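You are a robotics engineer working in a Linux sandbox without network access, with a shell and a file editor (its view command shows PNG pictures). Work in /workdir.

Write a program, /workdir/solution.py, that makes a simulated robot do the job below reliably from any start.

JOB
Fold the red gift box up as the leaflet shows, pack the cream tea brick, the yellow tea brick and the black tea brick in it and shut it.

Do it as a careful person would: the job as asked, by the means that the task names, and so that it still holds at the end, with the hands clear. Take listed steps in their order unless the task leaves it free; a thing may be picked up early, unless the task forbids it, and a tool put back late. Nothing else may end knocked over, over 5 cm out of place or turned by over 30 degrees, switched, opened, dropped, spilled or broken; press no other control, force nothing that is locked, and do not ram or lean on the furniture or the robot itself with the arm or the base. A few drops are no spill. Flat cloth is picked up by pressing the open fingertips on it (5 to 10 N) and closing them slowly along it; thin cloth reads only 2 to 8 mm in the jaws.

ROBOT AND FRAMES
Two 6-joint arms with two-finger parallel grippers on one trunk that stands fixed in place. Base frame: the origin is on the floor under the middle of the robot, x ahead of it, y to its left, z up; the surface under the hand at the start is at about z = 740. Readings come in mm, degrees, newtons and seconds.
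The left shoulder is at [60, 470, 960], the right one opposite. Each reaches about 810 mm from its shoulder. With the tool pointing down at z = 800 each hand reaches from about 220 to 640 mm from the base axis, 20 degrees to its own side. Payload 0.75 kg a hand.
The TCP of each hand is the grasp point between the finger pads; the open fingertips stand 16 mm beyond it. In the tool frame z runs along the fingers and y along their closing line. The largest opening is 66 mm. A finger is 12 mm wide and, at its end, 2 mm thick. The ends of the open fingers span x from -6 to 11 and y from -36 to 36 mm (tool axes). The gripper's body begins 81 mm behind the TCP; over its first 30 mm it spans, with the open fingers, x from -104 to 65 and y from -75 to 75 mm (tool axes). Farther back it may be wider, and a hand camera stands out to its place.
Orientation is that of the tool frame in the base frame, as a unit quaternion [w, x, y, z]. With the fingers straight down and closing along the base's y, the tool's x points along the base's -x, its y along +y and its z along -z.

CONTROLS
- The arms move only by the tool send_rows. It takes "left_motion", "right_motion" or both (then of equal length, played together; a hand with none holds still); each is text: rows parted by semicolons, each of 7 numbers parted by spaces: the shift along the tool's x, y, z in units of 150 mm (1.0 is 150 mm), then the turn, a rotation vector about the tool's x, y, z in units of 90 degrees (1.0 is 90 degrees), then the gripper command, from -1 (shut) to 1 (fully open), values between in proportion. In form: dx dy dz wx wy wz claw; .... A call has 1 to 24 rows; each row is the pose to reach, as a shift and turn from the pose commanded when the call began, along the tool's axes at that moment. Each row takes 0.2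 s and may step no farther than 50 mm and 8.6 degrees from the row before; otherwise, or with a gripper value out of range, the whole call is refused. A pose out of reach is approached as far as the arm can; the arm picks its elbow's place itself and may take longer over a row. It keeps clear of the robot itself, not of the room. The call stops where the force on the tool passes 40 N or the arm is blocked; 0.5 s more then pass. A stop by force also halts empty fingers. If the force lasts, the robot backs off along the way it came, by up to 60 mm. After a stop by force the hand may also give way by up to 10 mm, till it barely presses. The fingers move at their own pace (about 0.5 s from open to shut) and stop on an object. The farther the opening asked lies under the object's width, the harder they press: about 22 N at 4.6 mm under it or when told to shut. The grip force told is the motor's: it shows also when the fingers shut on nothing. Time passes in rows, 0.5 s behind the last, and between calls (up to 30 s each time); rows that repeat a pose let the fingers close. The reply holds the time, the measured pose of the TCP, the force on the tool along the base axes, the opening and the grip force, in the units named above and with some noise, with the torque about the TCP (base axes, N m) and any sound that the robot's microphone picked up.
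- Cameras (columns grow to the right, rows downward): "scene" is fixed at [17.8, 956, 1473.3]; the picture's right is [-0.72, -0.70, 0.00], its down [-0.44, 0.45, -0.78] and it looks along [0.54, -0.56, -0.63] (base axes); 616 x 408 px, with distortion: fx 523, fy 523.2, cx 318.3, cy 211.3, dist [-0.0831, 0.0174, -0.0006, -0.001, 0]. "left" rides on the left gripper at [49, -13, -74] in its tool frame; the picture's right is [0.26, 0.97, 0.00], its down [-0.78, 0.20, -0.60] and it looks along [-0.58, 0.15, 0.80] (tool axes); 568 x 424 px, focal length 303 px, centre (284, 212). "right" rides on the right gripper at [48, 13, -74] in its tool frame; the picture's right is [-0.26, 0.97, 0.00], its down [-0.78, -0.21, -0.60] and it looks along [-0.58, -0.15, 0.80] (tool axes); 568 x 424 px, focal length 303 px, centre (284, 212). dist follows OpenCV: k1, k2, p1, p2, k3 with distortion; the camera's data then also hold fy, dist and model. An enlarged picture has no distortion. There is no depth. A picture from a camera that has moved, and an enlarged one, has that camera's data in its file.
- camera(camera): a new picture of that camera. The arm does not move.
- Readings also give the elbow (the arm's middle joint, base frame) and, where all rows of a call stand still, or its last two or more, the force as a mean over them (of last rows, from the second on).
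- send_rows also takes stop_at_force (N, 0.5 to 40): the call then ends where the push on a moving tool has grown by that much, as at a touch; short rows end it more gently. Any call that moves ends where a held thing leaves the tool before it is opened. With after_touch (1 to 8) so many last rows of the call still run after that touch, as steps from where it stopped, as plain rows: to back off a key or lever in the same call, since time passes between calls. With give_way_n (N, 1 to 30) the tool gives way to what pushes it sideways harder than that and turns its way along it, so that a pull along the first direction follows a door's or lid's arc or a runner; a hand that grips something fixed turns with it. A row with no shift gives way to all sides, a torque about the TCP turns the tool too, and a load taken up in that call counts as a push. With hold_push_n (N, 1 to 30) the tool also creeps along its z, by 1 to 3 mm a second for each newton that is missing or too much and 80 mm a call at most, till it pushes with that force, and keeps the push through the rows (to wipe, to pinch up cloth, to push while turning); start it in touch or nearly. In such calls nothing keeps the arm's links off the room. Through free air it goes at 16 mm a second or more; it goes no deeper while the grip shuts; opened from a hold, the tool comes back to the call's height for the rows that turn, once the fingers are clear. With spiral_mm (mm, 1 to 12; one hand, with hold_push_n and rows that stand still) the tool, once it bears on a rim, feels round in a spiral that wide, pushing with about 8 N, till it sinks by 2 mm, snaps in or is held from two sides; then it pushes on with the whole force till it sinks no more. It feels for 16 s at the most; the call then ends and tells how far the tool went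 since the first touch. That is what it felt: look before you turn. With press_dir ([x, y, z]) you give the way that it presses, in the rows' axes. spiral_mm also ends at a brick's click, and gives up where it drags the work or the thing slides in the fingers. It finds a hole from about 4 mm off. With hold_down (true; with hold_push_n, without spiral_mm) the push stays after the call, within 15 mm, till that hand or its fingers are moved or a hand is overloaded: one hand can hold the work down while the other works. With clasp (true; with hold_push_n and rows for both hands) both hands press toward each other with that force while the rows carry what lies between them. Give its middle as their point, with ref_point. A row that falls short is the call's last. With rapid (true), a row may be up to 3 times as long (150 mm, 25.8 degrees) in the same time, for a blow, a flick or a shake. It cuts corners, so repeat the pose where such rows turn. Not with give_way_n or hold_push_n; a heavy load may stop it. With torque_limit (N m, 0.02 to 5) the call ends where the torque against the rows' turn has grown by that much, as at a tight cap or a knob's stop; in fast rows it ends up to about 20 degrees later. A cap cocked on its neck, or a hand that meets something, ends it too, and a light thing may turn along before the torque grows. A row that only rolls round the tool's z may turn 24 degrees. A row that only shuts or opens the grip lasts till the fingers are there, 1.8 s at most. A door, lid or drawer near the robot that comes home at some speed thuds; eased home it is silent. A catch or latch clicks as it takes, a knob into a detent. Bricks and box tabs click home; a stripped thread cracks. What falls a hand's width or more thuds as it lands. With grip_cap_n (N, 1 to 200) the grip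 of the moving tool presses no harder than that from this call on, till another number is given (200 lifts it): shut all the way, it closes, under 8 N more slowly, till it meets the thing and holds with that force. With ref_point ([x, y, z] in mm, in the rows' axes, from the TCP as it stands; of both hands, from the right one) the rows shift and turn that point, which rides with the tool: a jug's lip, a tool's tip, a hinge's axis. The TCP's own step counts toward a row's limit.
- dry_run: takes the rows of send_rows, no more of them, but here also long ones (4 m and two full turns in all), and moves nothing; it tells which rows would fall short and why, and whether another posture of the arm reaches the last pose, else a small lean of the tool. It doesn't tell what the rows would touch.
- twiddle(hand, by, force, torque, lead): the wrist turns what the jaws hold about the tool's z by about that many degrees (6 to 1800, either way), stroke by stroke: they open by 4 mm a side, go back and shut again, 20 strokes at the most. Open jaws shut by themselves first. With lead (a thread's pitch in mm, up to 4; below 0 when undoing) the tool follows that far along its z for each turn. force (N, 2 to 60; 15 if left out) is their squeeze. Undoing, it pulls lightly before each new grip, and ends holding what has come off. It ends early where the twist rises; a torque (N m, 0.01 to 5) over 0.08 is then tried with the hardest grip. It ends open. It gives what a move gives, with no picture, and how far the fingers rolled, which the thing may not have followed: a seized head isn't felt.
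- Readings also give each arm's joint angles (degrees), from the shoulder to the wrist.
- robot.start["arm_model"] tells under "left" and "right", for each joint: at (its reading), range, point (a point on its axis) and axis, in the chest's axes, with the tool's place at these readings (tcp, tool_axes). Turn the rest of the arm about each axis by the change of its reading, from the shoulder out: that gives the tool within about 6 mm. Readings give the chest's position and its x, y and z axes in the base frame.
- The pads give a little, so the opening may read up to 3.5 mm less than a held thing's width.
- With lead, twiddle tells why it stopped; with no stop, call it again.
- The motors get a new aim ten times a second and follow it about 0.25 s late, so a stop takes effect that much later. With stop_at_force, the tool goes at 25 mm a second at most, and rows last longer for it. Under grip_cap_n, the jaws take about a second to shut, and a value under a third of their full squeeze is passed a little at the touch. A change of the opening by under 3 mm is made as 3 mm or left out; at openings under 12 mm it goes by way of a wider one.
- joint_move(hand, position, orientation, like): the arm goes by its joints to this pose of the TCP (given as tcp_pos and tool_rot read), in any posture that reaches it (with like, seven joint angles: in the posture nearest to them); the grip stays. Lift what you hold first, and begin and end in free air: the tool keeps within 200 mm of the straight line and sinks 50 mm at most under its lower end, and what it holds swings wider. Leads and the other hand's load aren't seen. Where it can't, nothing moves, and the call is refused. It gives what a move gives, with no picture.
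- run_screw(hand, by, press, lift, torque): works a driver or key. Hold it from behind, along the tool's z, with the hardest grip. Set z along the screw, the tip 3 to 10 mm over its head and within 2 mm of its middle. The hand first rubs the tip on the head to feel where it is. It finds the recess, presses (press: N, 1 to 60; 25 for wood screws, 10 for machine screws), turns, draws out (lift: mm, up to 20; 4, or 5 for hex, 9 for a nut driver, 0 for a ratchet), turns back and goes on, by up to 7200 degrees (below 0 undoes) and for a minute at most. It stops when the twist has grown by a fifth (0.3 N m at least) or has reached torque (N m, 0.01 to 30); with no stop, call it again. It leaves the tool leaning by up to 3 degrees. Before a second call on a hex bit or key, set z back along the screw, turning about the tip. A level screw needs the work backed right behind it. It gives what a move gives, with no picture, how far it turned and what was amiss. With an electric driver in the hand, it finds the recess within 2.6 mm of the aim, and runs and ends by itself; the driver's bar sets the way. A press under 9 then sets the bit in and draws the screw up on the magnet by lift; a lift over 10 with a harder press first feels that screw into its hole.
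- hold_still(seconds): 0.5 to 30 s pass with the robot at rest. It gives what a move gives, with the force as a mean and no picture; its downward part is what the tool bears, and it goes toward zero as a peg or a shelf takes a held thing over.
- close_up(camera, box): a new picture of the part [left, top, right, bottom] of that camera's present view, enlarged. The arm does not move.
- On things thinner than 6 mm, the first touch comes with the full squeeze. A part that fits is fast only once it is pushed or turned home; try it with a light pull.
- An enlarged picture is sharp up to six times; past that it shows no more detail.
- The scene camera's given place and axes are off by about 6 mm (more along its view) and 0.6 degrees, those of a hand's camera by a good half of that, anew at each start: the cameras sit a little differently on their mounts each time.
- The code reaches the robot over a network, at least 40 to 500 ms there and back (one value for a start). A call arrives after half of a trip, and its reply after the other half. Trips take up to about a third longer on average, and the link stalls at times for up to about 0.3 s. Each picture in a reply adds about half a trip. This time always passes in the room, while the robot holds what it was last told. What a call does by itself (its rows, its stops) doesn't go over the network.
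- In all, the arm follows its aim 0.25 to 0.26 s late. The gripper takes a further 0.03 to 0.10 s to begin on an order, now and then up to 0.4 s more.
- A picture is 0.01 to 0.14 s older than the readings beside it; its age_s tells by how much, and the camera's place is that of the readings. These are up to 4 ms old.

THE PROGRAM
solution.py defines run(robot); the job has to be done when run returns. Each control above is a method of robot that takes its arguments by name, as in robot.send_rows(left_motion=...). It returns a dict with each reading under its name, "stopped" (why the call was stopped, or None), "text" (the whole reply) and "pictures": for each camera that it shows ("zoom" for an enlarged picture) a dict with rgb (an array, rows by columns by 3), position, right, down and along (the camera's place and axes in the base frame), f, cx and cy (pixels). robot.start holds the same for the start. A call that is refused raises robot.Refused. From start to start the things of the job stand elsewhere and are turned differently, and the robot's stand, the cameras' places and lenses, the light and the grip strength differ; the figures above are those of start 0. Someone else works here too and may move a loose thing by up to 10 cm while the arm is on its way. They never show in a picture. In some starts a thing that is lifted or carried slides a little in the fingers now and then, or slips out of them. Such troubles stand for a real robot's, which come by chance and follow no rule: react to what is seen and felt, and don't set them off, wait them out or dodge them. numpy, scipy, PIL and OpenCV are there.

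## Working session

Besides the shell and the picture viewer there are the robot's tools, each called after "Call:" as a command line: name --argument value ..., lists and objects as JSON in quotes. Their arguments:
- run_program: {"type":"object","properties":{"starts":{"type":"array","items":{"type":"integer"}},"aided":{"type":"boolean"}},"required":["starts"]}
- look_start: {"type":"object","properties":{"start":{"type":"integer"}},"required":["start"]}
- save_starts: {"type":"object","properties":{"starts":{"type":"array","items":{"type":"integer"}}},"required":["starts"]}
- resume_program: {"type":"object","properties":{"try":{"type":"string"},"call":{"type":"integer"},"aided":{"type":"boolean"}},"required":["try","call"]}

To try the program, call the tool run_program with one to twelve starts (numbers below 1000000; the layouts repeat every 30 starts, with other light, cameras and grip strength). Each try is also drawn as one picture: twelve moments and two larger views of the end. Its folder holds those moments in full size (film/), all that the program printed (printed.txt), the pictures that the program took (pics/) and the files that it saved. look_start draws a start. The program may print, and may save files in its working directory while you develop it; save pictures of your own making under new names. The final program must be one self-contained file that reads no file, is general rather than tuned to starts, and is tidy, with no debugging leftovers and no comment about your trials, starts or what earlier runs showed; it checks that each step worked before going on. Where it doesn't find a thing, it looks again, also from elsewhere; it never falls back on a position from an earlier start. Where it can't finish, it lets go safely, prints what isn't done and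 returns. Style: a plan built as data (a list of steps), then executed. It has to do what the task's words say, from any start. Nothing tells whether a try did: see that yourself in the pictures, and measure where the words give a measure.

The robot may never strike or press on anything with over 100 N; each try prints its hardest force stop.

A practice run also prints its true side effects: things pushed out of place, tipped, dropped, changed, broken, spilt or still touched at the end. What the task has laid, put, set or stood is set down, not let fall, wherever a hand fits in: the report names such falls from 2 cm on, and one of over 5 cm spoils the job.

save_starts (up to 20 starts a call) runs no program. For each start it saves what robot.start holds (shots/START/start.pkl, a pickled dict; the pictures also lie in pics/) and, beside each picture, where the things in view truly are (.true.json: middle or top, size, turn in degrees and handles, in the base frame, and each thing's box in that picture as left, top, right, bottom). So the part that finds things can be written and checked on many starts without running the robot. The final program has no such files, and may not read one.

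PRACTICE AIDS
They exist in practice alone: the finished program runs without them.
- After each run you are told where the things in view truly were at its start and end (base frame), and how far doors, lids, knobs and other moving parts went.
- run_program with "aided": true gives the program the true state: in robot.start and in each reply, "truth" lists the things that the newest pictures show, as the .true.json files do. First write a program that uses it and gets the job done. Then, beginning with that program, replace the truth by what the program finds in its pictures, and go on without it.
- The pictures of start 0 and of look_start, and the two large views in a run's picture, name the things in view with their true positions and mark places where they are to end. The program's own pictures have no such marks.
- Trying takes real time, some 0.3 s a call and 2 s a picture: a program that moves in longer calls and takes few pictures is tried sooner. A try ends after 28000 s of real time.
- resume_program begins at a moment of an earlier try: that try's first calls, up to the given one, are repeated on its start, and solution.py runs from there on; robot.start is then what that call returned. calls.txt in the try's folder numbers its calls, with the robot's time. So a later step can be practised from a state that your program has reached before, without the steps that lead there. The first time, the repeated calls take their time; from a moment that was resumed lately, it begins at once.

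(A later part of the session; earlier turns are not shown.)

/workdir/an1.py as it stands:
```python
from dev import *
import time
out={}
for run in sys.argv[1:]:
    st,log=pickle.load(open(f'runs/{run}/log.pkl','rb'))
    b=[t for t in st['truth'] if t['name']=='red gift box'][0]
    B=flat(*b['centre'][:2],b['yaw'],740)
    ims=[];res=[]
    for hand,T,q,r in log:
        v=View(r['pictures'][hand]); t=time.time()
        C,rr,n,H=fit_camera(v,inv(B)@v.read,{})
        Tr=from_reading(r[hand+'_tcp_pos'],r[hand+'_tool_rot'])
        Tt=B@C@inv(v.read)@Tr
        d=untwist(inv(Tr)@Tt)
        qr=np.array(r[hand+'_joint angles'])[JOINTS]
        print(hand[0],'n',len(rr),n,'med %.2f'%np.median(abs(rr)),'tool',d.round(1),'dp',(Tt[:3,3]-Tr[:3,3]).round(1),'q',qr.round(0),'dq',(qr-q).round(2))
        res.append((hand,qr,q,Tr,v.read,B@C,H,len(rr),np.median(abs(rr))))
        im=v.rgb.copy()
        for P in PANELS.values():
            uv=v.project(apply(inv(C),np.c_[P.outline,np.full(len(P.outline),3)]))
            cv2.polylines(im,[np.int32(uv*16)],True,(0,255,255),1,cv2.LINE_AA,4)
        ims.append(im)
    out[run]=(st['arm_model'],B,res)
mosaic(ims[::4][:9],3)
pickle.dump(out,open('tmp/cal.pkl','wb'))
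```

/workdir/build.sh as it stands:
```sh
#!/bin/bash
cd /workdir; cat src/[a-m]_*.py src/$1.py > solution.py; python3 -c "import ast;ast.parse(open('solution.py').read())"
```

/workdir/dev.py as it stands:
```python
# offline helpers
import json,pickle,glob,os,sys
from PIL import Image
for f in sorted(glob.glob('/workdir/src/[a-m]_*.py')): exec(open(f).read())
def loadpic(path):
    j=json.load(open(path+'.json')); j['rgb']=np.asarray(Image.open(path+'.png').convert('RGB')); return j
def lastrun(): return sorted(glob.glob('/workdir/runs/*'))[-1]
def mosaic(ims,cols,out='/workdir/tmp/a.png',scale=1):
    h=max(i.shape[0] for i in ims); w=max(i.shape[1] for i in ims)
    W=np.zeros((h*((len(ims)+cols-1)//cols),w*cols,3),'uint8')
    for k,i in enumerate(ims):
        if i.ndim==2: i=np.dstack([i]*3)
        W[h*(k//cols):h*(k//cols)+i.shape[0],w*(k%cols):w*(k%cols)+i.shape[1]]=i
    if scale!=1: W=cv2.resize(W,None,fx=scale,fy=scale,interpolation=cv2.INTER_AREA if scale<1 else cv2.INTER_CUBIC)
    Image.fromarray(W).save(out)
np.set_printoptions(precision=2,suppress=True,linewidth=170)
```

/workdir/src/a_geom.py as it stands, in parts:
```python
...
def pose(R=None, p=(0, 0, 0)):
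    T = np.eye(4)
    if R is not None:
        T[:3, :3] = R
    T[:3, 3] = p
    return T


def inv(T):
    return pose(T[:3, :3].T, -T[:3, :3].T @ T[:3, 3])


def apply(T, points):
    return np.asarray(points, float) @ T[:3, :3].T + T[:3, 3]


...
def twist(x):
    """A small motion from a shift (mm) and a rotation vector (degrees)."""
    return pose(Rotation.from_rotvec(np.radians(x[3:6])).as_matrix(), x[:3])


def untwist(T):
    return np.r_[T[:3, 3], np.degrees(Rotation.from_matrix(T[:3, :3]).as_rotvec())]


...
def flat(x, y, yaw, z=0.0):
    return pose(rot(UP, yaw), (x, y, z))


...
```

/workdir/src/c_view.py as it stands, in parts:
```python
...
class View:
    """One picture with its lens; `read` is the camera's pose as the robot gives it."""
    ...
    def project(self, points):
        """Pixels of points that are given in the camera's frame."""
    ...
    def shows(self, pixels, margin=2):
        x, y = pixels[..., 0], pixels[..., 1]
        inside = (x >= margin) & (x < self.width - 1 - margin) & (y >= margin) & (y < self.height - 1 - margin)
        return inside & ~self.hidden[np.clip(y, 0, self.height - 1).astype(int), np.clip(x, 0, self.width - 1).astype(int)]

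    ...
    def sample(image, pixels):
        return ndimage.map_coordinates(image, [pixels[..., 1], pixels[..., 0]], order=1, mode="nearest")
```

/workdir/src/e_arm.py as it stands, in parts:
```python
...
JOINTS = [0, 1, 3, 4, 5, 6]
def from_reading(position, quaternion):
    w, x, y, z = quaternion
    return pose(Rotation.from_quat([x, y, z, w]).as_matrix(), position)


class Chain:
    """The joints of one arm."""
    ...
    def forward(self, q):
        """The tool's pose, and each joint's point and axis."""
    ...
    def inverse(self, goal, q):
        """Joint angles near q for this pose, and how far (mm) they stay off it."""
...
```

View /workdir/tmp/a.png

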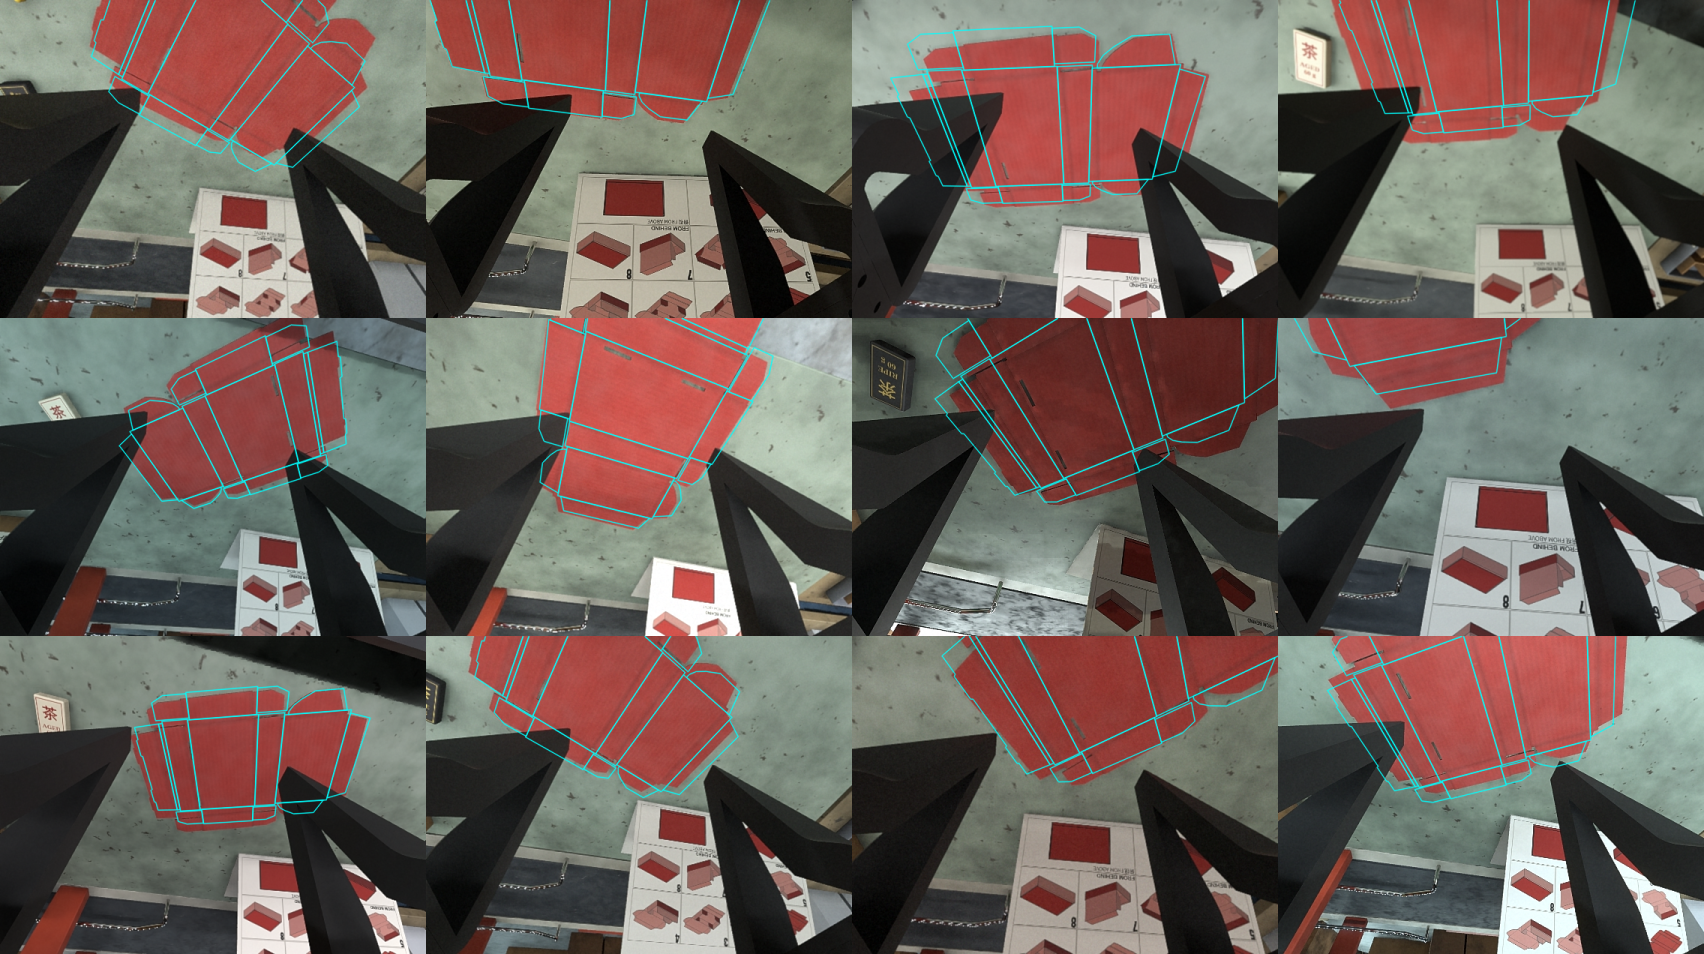

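```bash
cd /workdir; python3 - <<'EOF'
s=open('an1.py').read()
s=s.replace("Tr=from_reading(r[hand+'_tcp_pos'],r[hand+'_tool_rot'])","M=inv(from_reading(st[hand+'_tcp_pos'],st[hand+'_tool_rot']))@View(st['pictures'][hand]).read; Tr=v.read@inv(M)")
s=s.replace("qr=np.array(r[hand+'_joint angles'])[JOINTS]","qr=Chain(st['arm_model'][hand],pose(None,[0,0,960])).inverse(Tr,q)[0]")
open('an1.py','w').write(s)
EOF
python3 an1.py 006_start12 006_start4 | awk 'NR>44 && NR%2==0'
```

```text
l n 137 278 med 1.01 tool [37.5 -6.9  5.1 -4.6 -7.  -0.9] dp [ 18.4 -33.6   4.2] q [ 46.  21. 102.   7.  43. 150.] dq [ 0.09  2.24 -0.18 -0.2   0.39  0.27]
l n 291 350 med 0.36 tool [  9.8 -12.    5.2   4.6  -2.5  -4.9] dp [ 2.4 16.1 -1.3] q [ 66.   7. 111. -28.  67. -66.] dq [-0.22  1.92 -0.37  0.51  0.34 -0.45]
l n 264 359 med 0.24 tool [ 3.8 -7.7 -4.6  1.7 -4.7 -3.5] dp [-1.6  8.   5.4] q [  38.   33.   65.   -3.   86. -104.] dq [ 0.26  2.84 -0.52 -0.12  0.6   0.18]
l n 192 236 med 0.36 tool [-11.4   1.7  -6.7  -4.1   3.   -5.3] dp [ 5.9 10.6  5.5] q [ 55.  28.  92.   7.  59. 105.] dq [-0.05  2.27 -0.06 -0.13  0.16  0.01]
l n 153 227 med 0.27 tool [  2.6 -11.9  -2.3   1.   -4.9  -4.1] dp [ 1.  11.8  3.6] q [  56.   29.   71.  -10.   80. -116.] dq [-0.14  0.53  0.49  0.34 -0.11  0.38]
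l n 304 396 med 0.31 tool [  3.3 -17.8   4.9   3.   -2.8  -6.2] dp [ 2.5 17.7 -5.7] q [ 58. -11. 129. -32.  46. -92.] dq [ 0.23  1.67 -0.4   0.41  0.49 -0.03]
l n 145 201 med 0.29 tool [ -4.3 -14.8  -8.6  -1.5  -3.3  -5.4] dp [-3.1 15.6  7.6] q [  49.   34.   74.    1.   68. -137.] dq [-0.    0.44  0.53  0.    0.26  0.29]
l n 287 364 med 0.30 tool [ 3.9 -8.  -2.   2.4 -4.1 -5.2] dp [-1.7  8.7  1.9] q [  42.   16.   97.   -8.   63. -100.] dq [ 0.02  2.37 -0.29  0.08  0.4   0.44]
l n 164 241 med 0.19 tool [ 6.6 -1.1 -7.5  4.1 -2.7 -4.4] dp [1.7 6.9 7.1] q [ 43.  34.  76.   6.  73. -66.] dq [ 0.12  0.5   0.54  0.12 -0.17  0.11]
l n 258 396 med 0.30 tool [ -5.  -18.8   4.6   0.2  -4.7  -5.8] dp [ 6.2 18.6 -4.1] q [  60.   22.   87.  -27.   53. -134.] dq [0.02 2.44 0.46 0.1  0.17 0.43]
l n 181 264 med 0.18 tool [ 9.  11.8  1.9  3.7  4.  -3.9] dp [ 5.1 13.9  2.4] q [ 66.  29.  78. -18.  81.  12.] dq [-0.23  0.49  0.43  0.38 -0.02 -0.45]
r n 243 326 med 0.25 tool [-4.2  0.7  3.6  0.4 -0.3  0.3] dp [-1.1  2.5 -4.9] q [ 75.  47.  57. -26.  80. -43.] dq [-0.33  0.24  0.96  0.59 -0.39 -0.06]
r n 339 419 med 0.26 tool [-3.2 -1.9  2.7  0.1  0.8  0.1] dp [-3.3  2.2 -2.4] q [  45.   53.   28.   11.   81. -146.] dq [ 0.05  0.75  0.28 -0.2   0.13  0.36]
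r n 182 250 med 0.17 tool [-3.7  2.6  2.7  0.1  0.1  0.5] dp [ 0.4  5.1 -1.5] q [51. 58. 23. 21. 96. 11.] dq [ 0.05  0.55  0.65 -0.16 -0.07 -0.09]
r n 132 160 med 0.30 tool [-6.8 -0.1  4.3  0.7  1.   0.6] dp [-5.   0.9 -6.3] q [  69.   44.   62.   -9.   43. -121.] dq [-0.23  0.26  1.16 -0.08 -0.01 -0.45]
r n 241 311 med 0.26 tool [-2.5 -0.4  2.7 -0.5  0.8  0.3] dp [-0.3 -0.5 -3.7] q [ 56.  33.  75.  13.  40. 150.] dq [ 0.06  2.75 -0.29 -0.02  0.48 -0.27]
r n 170 210 med 0.13 tool [-0.5 -1.1  4.3 -0.6  0.3  0.2] dp [-0.7  0.2 -4.4] q [ 67.  46.  51.   1.  71. 152.] dq [-0.13  2.65  0.55 -0.04  0.   -0.17]
r n 303 365 med 0.22 tool [-3.1  1.9  3.7 -0.1 -0.3  0.4] dp [ 0.6  3.2 -4. ] q [ 56.  49.  39.  18. 101.  32.] dq [ 0.16  2.34  0.62 -0.28 -0.33 -0.2 ]
r n 192 259 med 0.30 tool [-1.6  1.2  4.1 -0.3 -0.5  0.1] dp [ 0.8  2.5 -3.7] q [52. 44. 57. 23. 72. 48.] dq [ 0.22  2.64  0.25 -0.3  -0.16 -0.23]
r n 296 343 med 0.27 tool [-3.7  0.   3.7  0.3 -0.2  0.2] dp [-0.8  3.5 -3.8] q [ 63.  37.  65.  -7.  73. -46.] dq [-0.18  0.22  1.02  0.02 -0.41 -0.03]
r n 209 267 med 0.28 tool [-2.1 -0.1  3.6  0.3  0.7  0.2] dp [-2.1  1.2 -3.4] q [  52.   38.   74.   13.   55. -135.] dq [ 0.03  2.27  0.12  0.    0.11 -0.07]
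r n 226 333 med 0.26 tool [-2.6  0.1  3.4  0.5  0.2  0.3] dp [-1.8  2.2 -3.2] q [ 52.  42.  60.   4.  61. -97.] dq [ 0.17  2.84 -0.12 -0.03  0.71  0.27]
```

```bash
cd /workdir; cat > an2.py <<'EOF'
from dev import *
from scipy.optimize import least_squares
D=pickle.load(open('tmp/cal.pkl','rb'))
for run,(model,B,res) in D.items():
  for hand in('left','right'):
    ch=Chain(model[hand],pose(None,[0,0,960]))
    R=[r for r in res if r[0]==hand and r[8]<0.5]
    def feats(q,kind):
        T,pts,dirs=ch.forward(q)
        # gravity moment on each joint from a unit mass at wrist+elbow
        m=[(pts[2]*.5+pts[1]*.5,0.9,2),(pts[4]*.5+pts[2]*.5,0.9,4),(pts[4]*.5+T[:3,3]*.5,1.0,6)]
        tau=np.zeros(6)
        for p,w,upto in m:
            for k in range(upto): tau[k]+=np.dot(np.cross(p-pts[k],[0,0,-9.81*w]),dirs[k])/1000
        return tau
    taus=[feats(r[1],0) for r in R]
    for kind in range(4):
        def f(x,raw=False):
            out=[];raws=[]
            for r,tau in zip(R,taus):
                _,qr,q,Tr,Cr,Ct,H,n,med=r
                dq=x[:6].copy()
                if kind>=1: dq+=x[15:21]*tau
                if kind>=2: dq+=x[21:27]*np.sign(qr-q)*0+x[21:27]*np.radians(qr-np.array([50,30,80,0,60,0]))
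                if kind>=3: dq+=x[27:33]*np.tanh((qr-q-np.array([0,1.5,.3,0,.2,0]))/.2)
                T=ch.forward(qr+dq)[0]@inv(ch.forward(qr)[0])@Tr
                C=T@twist(x[6:12])@inv(Tr)@Cr
                Ct2=B@flat(*x[12:15])@inv(B)@Ct
                e=untwist(inv(Ct2)@C)
                Hh=np.linalg.inv(np.linalg.inv(H)*4+np.diag([.3]*3+[.05]*3)**2)
                out.append(np.linalg.cholesky(Hh).T@e)
                raws.append(untwist(inv(Ct2@inv(Cr)@Tr)@C@inv(Cr)@Tr))
            if raw: return np.array(raws)
            return np.r_[np.concatenate(out),x[:6]/3,x[6:9]/3,x[9:12]/.5,x[12:15]/.3,x[15:]/2]
        s=least_squares(f,np.zeros(33),loss='soft_l1')
        e=f(s.x,True)
        print(run,hand,kind,'cost %.0f'%s.cost,'rms',np.sqrt((e**2).mean(0)),'\n    dq',s.x[:6],'mount',s.x[6:12],'\n    el',s.x[15:21],'gain',s.x[21:27],'bl',s.x[27:33])
EOF
python3 an2.py
```

```text
006_start12 left 0 cost 57 rms [1.55 1.27 0.97 0.28 0.44 0.21] 
    dq [ 1.4  -0.13  0.69 -2.21 -2.9  -0.28] mount [-2.7   4.59  2.04 -0.32  0.15  0.01] 
    el [0. 0. 0. 0. 0. 0.] gain [0. 0. 0. 0. 0. 0.] bl [0. 0. 0. 0. 0. 0.]
006_start12 left 1 cost 45 rms [1.48 1.31 0.95 0.29 0.43 0.2 ] 
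    dq [ 1.32 -1.19  1.24 -2.19 -3.04 -0.28] mount [-2.54  4.66  2.9  -0.28  0.17  0.01] 
    el [ 0.    0.07  0.04  0.41 -0.08 -0.  ] gain [0. 0. 0. 0. 0. 0.] bl [0. 0. 0. 0. 0. 0.]
006_start12 left 2 cost 43 rms [1.49 1.32 0.95 0.29 0.44 0.22] 
    dq [ 1.32 -0.61  1.03 -2.18 -2.94 -0.26] mount [-2.57  4.58  3.26 -0.31  0.18  0.01] 
    el [-0.   -0.01  0.08  0.18 -0.16  0.01] gain [ 0.09  0.39 -0.06 -0.25 -0.11  0.04] bl [0. 0. 0. 0. 0. 0.]
006_start12 left 3 cost 39 rms [1.49 1.27 0.99 0.29 0.43 0.22] 
    dq [ 1.32 -0.57  1.06 -2.18 -2.94 -0.28] mount [-2.52  4.57  3.16 -0.31  0.21  0.01] 
    el [-0.   -0.01  0.07  0.24 -0.11  0.01] gain [ 0.05  0.34 -0.15 -0.21 -0.16  0.04] bl [-0.01 -0.04 -0.07  0.02 -0.04  0.05]
006_start12 right 0 cost 40 rms [1.31 1.41 0.86 0.39 0.39 0.2 ] 
    dq [ 0.2   0.78 -0.89 -1.8   1.77 -0.73] mount [ 3.81 -3.7  -2.6   0.03 -0.17 -0.02] 
    el [0. 0. 0. 0. 0. 0.] gain [0. 0. 0. 0. 0. 0.] bl [0. 0. 0. 0. 0. 0.]
006_start12 right 1 cost 38 rms [1.31 1.44 0.85 0.39 0.38 0.2 ] 
    dq [ 0.19  1.25 -1.21 -1.8   1.83 -0.76] mount [ 3.84 -3.75 -2.98  0.02 -0.18 -0.02] 
    el [ 0.   -0.03  0.04  0.   -0.15 -0.01] gain [0. 0. 0. 0. 0. 0.] bl [0. 0. 0. 0. 0. 0.]
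006_start12 right 2 cost 37 rms [1.33 1.4  0.87 0.38 0.38 0.2 ] 
    dq [ 0.22  1.55 -1.43 -1.8   1.78 -0.76] mount [ 3.9  -3.74 -3.51  0.02 -0.16 -0.02] 
    el [ 0.   -0.06  0.08  0.06 -0.16 -0.02] gain [-0.24  0.05 -0.01 -0.01  0.01  0.01] bl [0. 0. 0. 0. 0. 0.]
006_start12 right 3 cost 34 rms [1.29 1.4  0.86 0.38 0.39 0.21] 
    dq [ 0.22  1.52 -1.6  -1.8   1.85 -0.75] mount [ 3.84 -3.88 -3.65  0.03 -0.18 -0.02] 
    el [-0.   -0.04  0.09 -0.05 -0.37 -0.02] gain [-0.3  -0.02 -0.03 -0.08 -0.04  0.01] bl [-0.02 -0.01 -0.01 -0.01  0.04  0.03]
006_start4 left 0 cost 66 rms [1.6  2.8  1.71 0.56 0.57 0.42] 
    dq [-2.67 -0.26 -0.24  4.05  3.34  1.88] mount [-1.61  0.07 -0.58 -0.11 -0.11 -0.04] 
    el [0. 0. 0. 0. 0. 0.] gain [0. 0. 0. 0. 0. 0.] bl [0. 0. 0. 0. 0. 0.]
006_start4 left 1 cost 61 rms [1.7  2.89 1.73 0.57 0.57 0.43] 
    dq [-2.54  0.62 -0.79  4.01  3.49  1.93] mount [-1.68  0.   -0.88 -0.14 -0.13 -0.05] 
    el [ 0.   -0.06  0.   -0.18 -0.04  0.01] gain [0. 0. 0. 0. 0. 0.] bl [0. 0. 0. 0. 0. 0.]
006_start4 left 2 cost 58 rms [1.68 2.86 1.69 0.57 0.57 0.42] 
    dq [-2.51  1.24 -1.02  4.01  3.38  1.91] mount [-1.54 -0.01 -1.82 -0.13 -0.13 -0.04] 
    el [-0.   -0.13  0.07 -0.22 -0.4   0.  ] gain [-0.19  0.18 -0.13  0.06 -0.22 -0.05] bl [0. 0. 0. 0. 0. 0.]
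006_start4 left 3 cost 57 rms [1.69 2.85 1.65 0.58 0.56 0.42] 
    dq [-2.53  1.18 -1.09  4.01  3.42  1.9 ] mount [-1.53 -0.02 -1.65 -0.13 -0.12 -0.04] 
    el [ 0.   -0.12  0.09 -0.07 -0.4   0.  ] gain [-0.12  0.14 -0.18  0.18 -0.27 -0.04] bl [ 0.05  0.01 -0.02  0.03 -0.02  0.03]
006_start4 right 0 cost 27 rms [1.22 0.96 0.7  0.3  0.28 0.19] 
    dq [ 0.09  0.24 -0.14 -0.02 -0.51  0.41] mount [-1.94  0.48  2.01 -0.08  0.09  0.01] 
    el [0. 0. 0. 0. 0. 0.] gain [0. 0. 0. 0. 0. 0.] bl [0. 0. 0. 0. 0. 0.]
006_start4 right 1 cost 25 rms [1.16 0.94 0.77 0.29 0.27 0.19] 
    dq [ 0.09 -0.05 -0.69 -0.02 -0.53  0.43] mount [-2.04  0.45  2.66 -0.1   0.12  0.01] 
    el [-0.    0.01  0.17  0.14 -0.09  0.01] gain [0. 0. 0. 0. 0. 0.] bl [0. 0. 0. 0. 0. 0.]
006_start4 right 2 cost 24 rms [1.17 0.95 0.73 0.29 0.26 0.19] 
    dq [ 0.12  0.25 -0.68 -0.02 -0.65  0.43] mount [-1.98  0.43  2.24 -0.11  0.14  0.01] 
    el [-0.   -0.02  0.17  0.35  0.09  0.01] gain [-0.16  0.07 -0.    0.13  0.12  0.  ] bl [0. 0. 0. 0. 0. 0.]
006_start4 right 3 cost 23 rms [1.14 0.93 0.69 0.28 0.26 0.2 ] 
    dq [ 0.14  0.16 -0.67 -0.04 -0.64  0.45] mount [-2.01  0.41  2.38 -0.11  0.13  0.01] 
    el [-0.   -0.01  0.17  0.34  0.11  0.01] gain [-0.17  0.04  0.03  0.06  0.14  0.01] bl [-0.01  0.    0.03 -0.03  0.02  0.02]
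```

```bash
cd /workdir
python3 -c "
from dev import *
fs=sorted(glob.glob('runs/006_start4/pics/*zoom.png'));print(fs)
ims=[]
for f in fs:
    p=loadpic(f[:-4]); print(p['f'],np.linalg.norm(np.array(p['position'])-[398,381,956])); ims.append(np.uint8(255*(p['rgb']/255)**0.5))
mosaic(ims,2,scale=1.3)
"
```

```text
['runs/006_start4/pics/165_zoom.png', 'runs/006_start4/pics/166_zoom.png', 'runs/006_start4/pics/169_zoom.png', 'runs/006_start4/pics/170_zoom.png']
1267.6 736.9555210458769
2836.2 736.9555210458769
1267.6 736.9555210458769
2836.2 736.9555210458769
```

View /workdir/tmp/a.png

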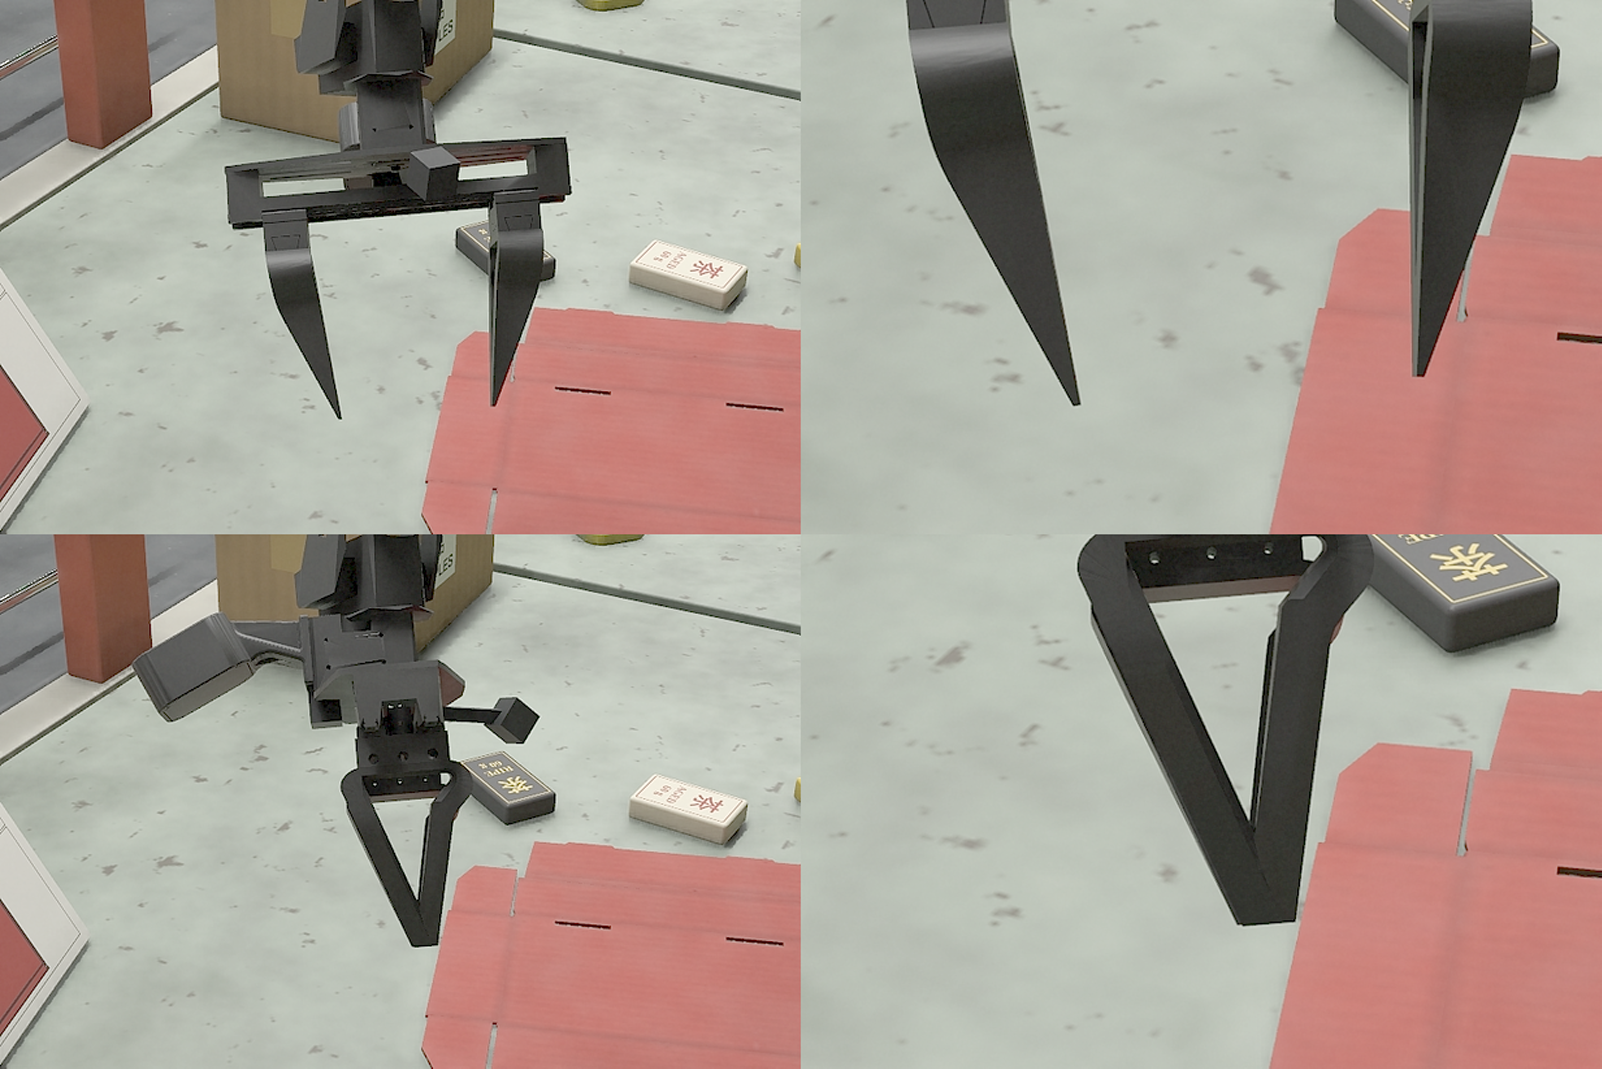

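```bash
cd /workdir
python3 -c "
from dev import *
ims=[]
for hand in('left','right'):
  acc=[]
  for s in range(20):
    st=pickle.load(open(f'shots/{s}/start.pkl','rb'))
    v=View(st['pictures'][hand]); M=inv(from_reading(st[hand+'_tcp_pos'],st[hand+'_tool_rot']))@v.read
    if s<2: print(hand,M.round(3),v.f,v.centre, st[hand+'_gripper_width'])
    g=v.smooth.max(2); acc.append(g/np.percentile(g,70))
  g=np.median(acc,0); im=np.dstack([np.uint8(np.clip(g*220,0,255))]*3)
  im=cv2.resize(im,None,fx=3,fy=3,interpolation=cv2.INTER_CUBIC)
  for sg in(1,-1):
    tip=np.array([[-3.5,33,16],[8.5,33,16],[8.5,35,16],[-3.5,35,16]])*[1,sg,1]
    top=np.array([[-22.5,38,-39],[27.5,38,-39],[27.5,60,-39],[-22.5,60,-39]])*[1,sg,1]
    a=(v.project(apply(inv(M),tip))+.5)*3; b=(v.project(apply(inv(M),top))+.5)*3
    cv2.polylines(im,[np.int32(a)],True,(255,0,0),1)
    for p,q in zip(a,b): cv2.line(im,tuple(np.int32(p)),tuple(np.int32(q)),(0,255,0),1)
  ims.append(im[200:900])
mosaic(ims,1,scale=.8)
"
```

```text
left [[  0.26  -0.78  -0.58  47.9 ]
 [  0.97   0.21   0.15 -12.4 ]
 [ -0.    -0.6    0.8  -74.72]
 [  0.     0.     0.     1.  ]] [303.4 303.4] [283.5 211.5] 66.0
left [[  0.26  -0.78  -0.58  49.2 ]
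 [  0.97   0.2    0.15 -12.7 ]
 [ -0.    -0.6    0.8  -74.61]
 [  0.     0.     0.     1.  ]] [303.4 303.4] [283.5 211.5] 66.0
right [[ -0.26  -0.78  -0.57  48.62]
 [  0.97  -0.2   -0.15  13.7 ]
 [  0.    -0.59   0.8  -75.12]
 [  0.     0.     0.     1.  ]] [303.4 303.4] [283.5 211.5] 66.0
right [[ -0.26  -0.78  -0.58  48.67]
 [  0.97  -0.21  -0.15  12.55]
 [ -0.    -0.6    0.8  -74.74]
 [  0.     0.     0.     1.  ]] [303.4 303.4] [283.5 211.5] 66.0
```

View /workdir/tmp/a.png

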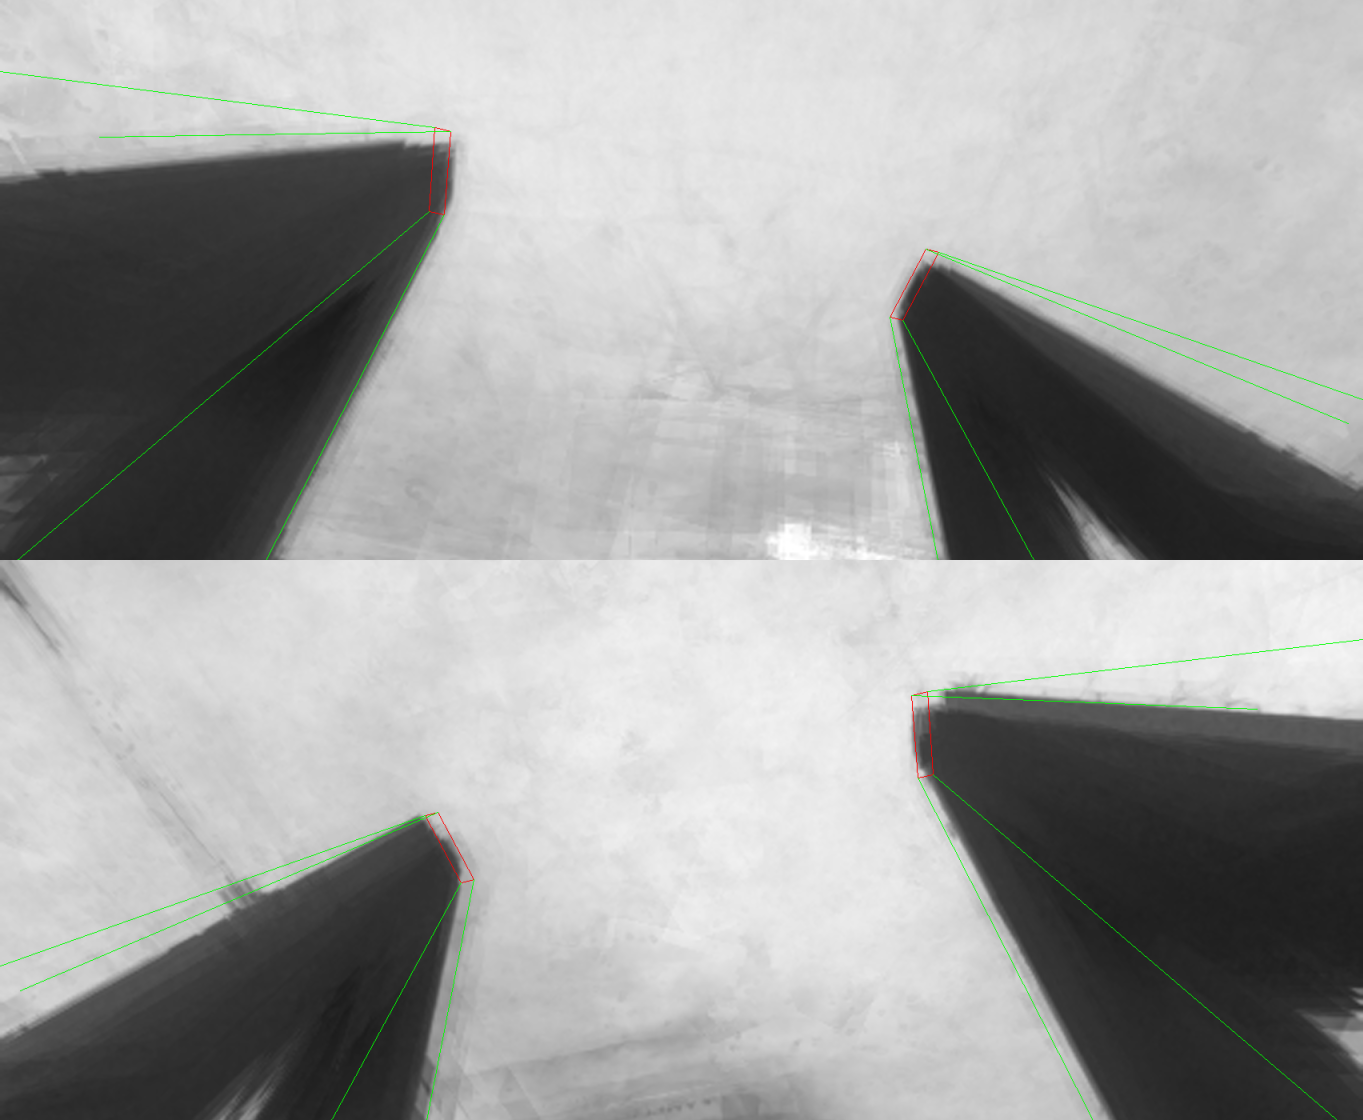

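```bash
cd /workdir; cat > an3.py <<'EOF'
from dev import *
from scipy.optimize import least_squares
from scipy.sparse import lil_matrix
data=[]
for hand in('left','right'):
  Ms=[];vs=[]
  for s in range(20):
    st=pickle.load(open(f'shots/{s}/start.pkl','rb'))
    v=View(st['pictures'][hand]); Ms.append(inv(from_reading(st[hand+'_tcp_pos'],st[hand+'_tool_rot']))@v.read); vs.append(v)
  M=pose(Rotation.from_matrix([m[:3,:3] for m in Ms]).mean().as_matrix(),np.mean([m[:3,3] for m in Ms],0))
  print(hand,M.round(4),np.std([untwist(inv(M)@m) for m in Ms],0))
  data+=[(v,M) for v in vs]
def model(p):
    x0,x1,z,g,sa,toe,sc,out=p
    P=[];Q=[];C=[]
    for sg in(1,-1):
        segs=[((x0,g,z),(-sa,toe,-1),np.arange(3,45,2.)),((x0,g,z),(1,0,0),np.arange(2,9.1,1)),((x1,g+2,z),(sc,out,-1),np.arange(3,36,1.5))]
        for a,d,ts in segs:
            for t in ts:
                P.append((np.array(a)+t*np.array(d))*[1,sg,1]); Q.append(P[-1]+np.array(d)*[1,sg,1]); C.append([2,sg*(g+9),-5])
    return np.array(P),np.array(Q),np.array(C)
p=np.array([-3.5,7.5,16,33,.35,.09,.2,.45]); p0=p.copy()
X=np.zeros((len(data),6))
for reach in (22,22,12,6,3,3):
    obs=[]
    P,Q,C=model(p)
    for (v,M),x in zip(data,X):
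        T=inv(M@twist(x)); a=v.project(apply(T,P)); d=v.project(apply(T,Q))-a; n=np.c_[d[:,1],-d[:,0]]; n/=np.linalg.norm(n,axis=1,keepdims=True)
        n*=np.sign(((a-v.project(apply(T,C)))*n).sum(1,keepdims=True))
        st=np.arange(-reach-1,reach+1.01,.25); pr=v.sample(v.smooth.max(2),a[:,None]+st[:,None]*n[:,None])
        sl=(pr[:,4:]-pr[:,:-4]); b=np.argmax(sl/(pr[:,:-4]+30)**.3,1); ok=(sl.max(1)>5)&v.shows(a)
        obs.append((ok,n,a+st[2:-2][b][:,None]*n))
    def f(y):
        P,_,_=model(y[:8]); r=[]
        for k,((v,M),(ok,n,t)) in enumerate(zip(data,obs)):
            x=y[8+6*k:14+6*k]
            r.append(np.r_[((v.project(apply(inv(M@twist(x)),P))-t)*n).sum(1)*ok/(reach/4),x[:3]/2.5,x[3:]/.3])
        return np.r_[np.concatenate(r),(y[:8]-p0)/[2,2,.3,1,.1,.03,.1,.03]]
    m=len(P)+6; S=lil_matrix((m*len(data)+8,8+6*len(data)),dtype=int); S[:,:8]=1
    for k in range(len(data)): S[m*k:m*k+m,8+6*k:14+6*k]=1
    s=least_squares(f,np.r_[p,X.ravel()],jac_sparsity=S,loss='soft_l1',max_nfev=15)
    p=s.x[:8];X=s.x[8:].reshape(-1,6)
    r=s.fun[:-8].reshape(len(data),m)[:,:-6]*reach/4
    print(reach,p.round(3).tolist(),np.median(abs(r)),X.mean(0),X.std(0))
print(np.median(r,0).round(1)); print(X[[4,24,12,32]])
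for k in (4,24,12,32): print(data[k][1][:3,:3]@X[k][:3])
EOF
python3 an3.py
```

```text
left [[  0.26  -0.78  -0.58  48.46]
 [  0.97   0.21   0.15 -12.93]
 [ -0.    -0.6    0.8  -74.64]
 [  0.     0.     0.     1.  ]] [0.76 0.48 0.39 0.07 0.05 0.06]
right [[ -0.26  -0.78  -0.58  48.56]
 [  0.97  -0.21  -0.15  12.97]
 [  0.    -0.6    0.8  -74.96]
 [  0.     0.     0.     1.  ]] [0.32 0.36 0.35 0.05 0.05 0.06]
22 [-1.759, 8.133, 15.925, 33.105, 0.364, 0.099, 0.191, 0.459] 0.2813909753127971 [-0.36 -0.16  0.33  0.01  0.    0.02] [2.04 1.82 3.51 0.04 0.04 0.13]
22 [-1.631, 8.163, 15.938, 33.012, 0.358, 0.098, 0.194, 0.457] 0.2618967550528047 [-0.36 -0.15  0.36  0.01  0.    0.01] [2.06 1.92 3.45 0.04 0.05 0.12]
12 [-1.691, 8.135, 15.932, 33.023, 0.36, 0.098, 0.195, 0.453] 0.19578441999759652 [-0.35 -0.16  0.39  0.01  0.    0.01] [2.06 1.89 3.6  0.05 0.05 0.17]
6 [-1.689, 8.135, 15.923, 33.022, 0.353, 0.095, 0.201, 0.437] 0.19411602555552576 [-0.34 -0.17  0.4   0.01  0.    0.  ] [2.04 1.86 3.63 0.11 0.09 0.2 ]
3 [-1.683, 8.13, 15.924, 33.021, 0.349, 0.094, 0.206, 0.421] 0.19201758188160994 [-0.35 -0.17  0.4   0.01  0.    0.  ] [2.04 1.82 3.65 0.17 0.16 0.22]
3 [-1.68, 8.139, 15.924, 33.02, 0.349, 0.094, 0.206, 0.419] 0.21272727825867907 [-0.34 -0.17  0.4   0.01 -0.   -0.  ] [2.02 1.82 3.65 0.17 0.16 0.22]
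[ 0.   0.   0.   0.  -0.   0.   0.  -0.  -0.  -0.1  0.   0.   0.   0.   0.  -0.   0.  -0.   0.   0.  -0.   0.  -0.  -0.  -0.  -0.   0.   0.   0.   0.   0.   0.   0.
  0.  -0.1  0.   0.   0.   0.   0.  -0.   0.   0.   0.  -0.  -0.  -0.   0.   0.   0.  -0.  -0.  -0.   0.  -0.   0.  -0.   0.  -0.   0.  -0.  -0.1  0.  -0.  -0.  -0.
 -0.  -0.1  0.1  0.  -0.   0.1 -0.   0.   0.   0.  -0.   0.   0.1  0.   0.   0.   0.   0.   0.1  0.   0.1 -0.   0.   0.   0.  -0.  -0.  -0.1 -0.   0.   0.   0.  -0.
  0.   0.   0. ]
[[-0.8   2.33 -1.21 -0.02  0.18 -0.15]
 [ 0.56  0.    2.56  0.06  0.12  0.1 ]
 [ 3.23  1.53  3.53 -0.    0.46  0.06]
 [-4.46 -1.14 -3.48 -0.09 -0.01  0.01]]
[-1.32 -0.48 -2.36]
[-1.62  0.15  2.05]
[-2.4   3.98  1.92]
[ 4.04 -3.54 -2.12]
```

```bash
cd /workdir; python3 -c "
from dev import *
for hand in('left','right'):
  Ms=[]
  for s in range(20):
    st=pickle.load(open(f'shots/{s}/start.pkl','rb'))
    v=View(st['pictures'][hand]); Ms.append(inv(from_reading(st[hand+'_tcp_pos'],st[hand+'_tool_rot']))@v.read)
    if s<3:
      ch=Chain(st['arm_model'][hand],pose(np.array(st['chest axes']).T,st['chest position'])); T,p,d=ch.forward(np.array([0,0,90,0,0,0.])); print(p.round(1).tolist(),d.round(3).tolist(),T.round(3).tolist())
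  print(Rotation.from_matrix([m[:3,:3] for m in Ms]).mean().as_euler('ZXZ',degrees=True),np.median([m[:3,3] for m in Ms],0))
"
cat > src/x_fric.py <<'EOF'
import pickle
def quat(R):
    x,y,z,w=Rotation.from_matrix(R).as_quat(); return [float(w),float(x),float(y),float(z)]
def run(robot):
    st=robot.start
    rng=np.random.default_rng(1)
    chest=pose(np.array(st['chest axes']).T,st['chest position'])
    ch={h:Chain(st['arm_model'][h],chest) for h in('left','right')}
    aim={};log=[];qc={}
    for base in ([20,5,105,0,70,20],[30,25,70,20,70,-60],[35,45,50,-20,50,60],[20,20,110,30,30,0]):
        for h in ch:
            qc[h]=np.array(base,float)
            aim[h]=ch[h].forward(qc[h])[0]
            if aim[h][2,3]<860:
                aim[h][2,3]=860; qc[h]=ch[h].inverse(aim[h],qc[h])[0]
            if aim[h][0,3]>480:
                aim[h][2,3]=1080; qc[h]=ch[h].inverse(aim[h],qc[h])[0]
            print(h,aim[h][:3,3],qc[h])
            r=robot.joint_move(hand=h,position=aim[h][:3,3].tolist(),orientation=quat(aim[h][:3,:3]),like=[*qc[h][:2],0,*qc[h][2:]])
        q0={h:qc[h].copy() for h in ch}
        s=np.ones(6)
        for k in range(10):
            s=-s if k%2 else rng.choice([-1,1],6)
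            n=[3,10][k//5]
            rows={};qs={}
            for h in ch:
                goal=q0[h]+s*rng.uniform(2,3.5,6)
                qs[h]=[qc[h]+(goal-qc[h])*(i+1)/n for i in range(n)]
                Ts=[ch[h].forward(q)[0] for q in qs[h]]
                rows[h+'_motion']='; '.join(' '.join('%.5f'%a for a in np.r_[untwist(inv(aim[h])@T)/([150]*3+[90]*3),1]) for T in Ts)
                aim[h]=Ts[-1]; qc[h]=goal
            r=robot.send_rows(**rows); log.append(('move',qs,{k:v for k,v in r.items() if k!='truth'}))
            for t in ([0.5,2,8] if k==9 else [0.5]):
                r=robot.hold_still(seconds=t); log.append(('hold',qs,{k:v for k,v in r.items() if k!='truth'}))
    pickle.dump((dict(st),log),open('log.pkl','wb'))
EOF
./build.sh x_fric
```

```text
[[60.1, 469.8, 912.1], [60.1, 469.8, 960.1], [119.6, 469.8, 1260.1], [319.7, 469.8, 1260.1], [419.6, 469.8, 1260.1], [524.3, 469.8, 1260.2]] [[0.0, 0.0, -1.0], [0.0, 1.0, 0.0], [0.0, 1.0, 0.0], [-1.0, 0.0, -0.0], [0.0, 1.0, 0.0], [-1.0, 0.0, 0.0]] [[0.001, 0.0, 1.0, 619.303], [-0.001, 1.0, -0.0, 469.74], [-1.0, -0.001, 0.001, 1260.19], [0.0, 0.0, 0.0, 1.0]]
[[59.9, 469.9, 912.0], [59.9, 469.9, 960.0], [119.5, 469.9, 1260.0], [319.4, 469.9, 1260.0], [419.5, 469.9, 1260.0], [524.2, 469.8, 1260.0]] [[0.0, 0.0, -1.0], [-0.0, 1.0, 0.0], [-0.0, 1.0, -0.0], [-1.0, -0.0, 0.0], [0.0, 1.0, -0.0], [-1.0, 0.0, 0.0]] [[0.001, 0.0, 1.0, 619.167], [-0.001, 1.0, -0.0, 469.886], [-1.0, -0.001, 0.001, 1260.123], [0.0, 0.0, 0.0, 1.0]]
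[[60.2, 470.1, 911.9], [60.2, 470.1, 959.9], [119.8, 470.1, 1259.9], [319.7, 470.1, 1259.8], [419.7, 470.0, 1259.8], [524.4, 470.0, 1259.9]] [[0.0, 0.0, -1.0], [0.0, 1.0, 0.0], [0.0, 1.0, -0.0], [-1.0, 0.0, 0.0], [0.0, 1.0, -0.0], [-1.0, 0.0, 0.0]] [[0.001, 0.0, 1.0, 619.447], [-0.001, 1.0, -0.0, 469.968], [-1.0, -0.001, 0.001, 1259.89], [0.0, 0.0, 0.0, 1.0]]
[-104.88   36.6  -179.95] [ 48.57 -12.9  -74.64]
[[60.1, -470.2, 912.0], [60.1, -470.2, 960.1], [119.6, -470.2, 1260.1], [319.6, -470.2, 1260.1], [419.6, -470.2, 1260.1], [524.4, -470.2, 1260.1]] [[0.0, 0.0, 1.0], [-0.0, 1.0, 0.0], [-0.0, 1.0, 0.0], [1.0, -0.0, 0.0], [0.0, 1.0, -0.0], [1.0, -0.0, 0.0]] [[0.001, 0.0, 1.0, 619.443], [0.001, 1.0, -0.0, -470.214], [-1.0, 0.001, 0.001, 1260.223], [0.0, 0.0, 0.0, 1.0]]
[[59.9, -470.1, 911.9], [59.9, -470.1, 960.0], [119.5, -470.1, 1260.0], [319.5, -470.1, 1260.0], [419.4, -470.1, 1260.1], [524.2, -470.1, 1260.1]] [[0.0, 0.0, 1.0], [0.0, 1.0, 0.0], [0.0, 1.0, -0.0], [1.0, -0.0, 0.0], [0.0, 1.0, -0.0], [1.0, -0.0, -0.0]] [[0.001, 0.0, 1.0, 619.136], [0.001, 1.0, -0.0, -470.141], [-1.0, 0.001, 0.001, 1260.113], [0.0, 0.0, 0.0, 1.0]]
[[60.0, -469.9, 911.9], [60.0, -469.9, 959.9], [119.5, -470.0, 1259.9], [319.5, -470.0, 1259.9], [419.6, -469.9, 1259.9], [524.3, -470.0, 1259.9]] [[0.0, 0.0, 1.0], [0.0, 1.0, 0.0], [0.0, 1.0, -0.0], [1.0, -0.0, 0.0], [0.0, 1.0, -0.0], [1.0, -0.0, 0.0]] [[0.001, 0.0, 1.0, 619.301], [0.001, 1.0, -0.0, -469.925], [-1.0, 0.001, 0.001, 1259.94], [0.0, 0.0, 0.0, 1.0]]
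[-75.13  36.61 179.95] [ 48.56  12.92 -74.95]
```

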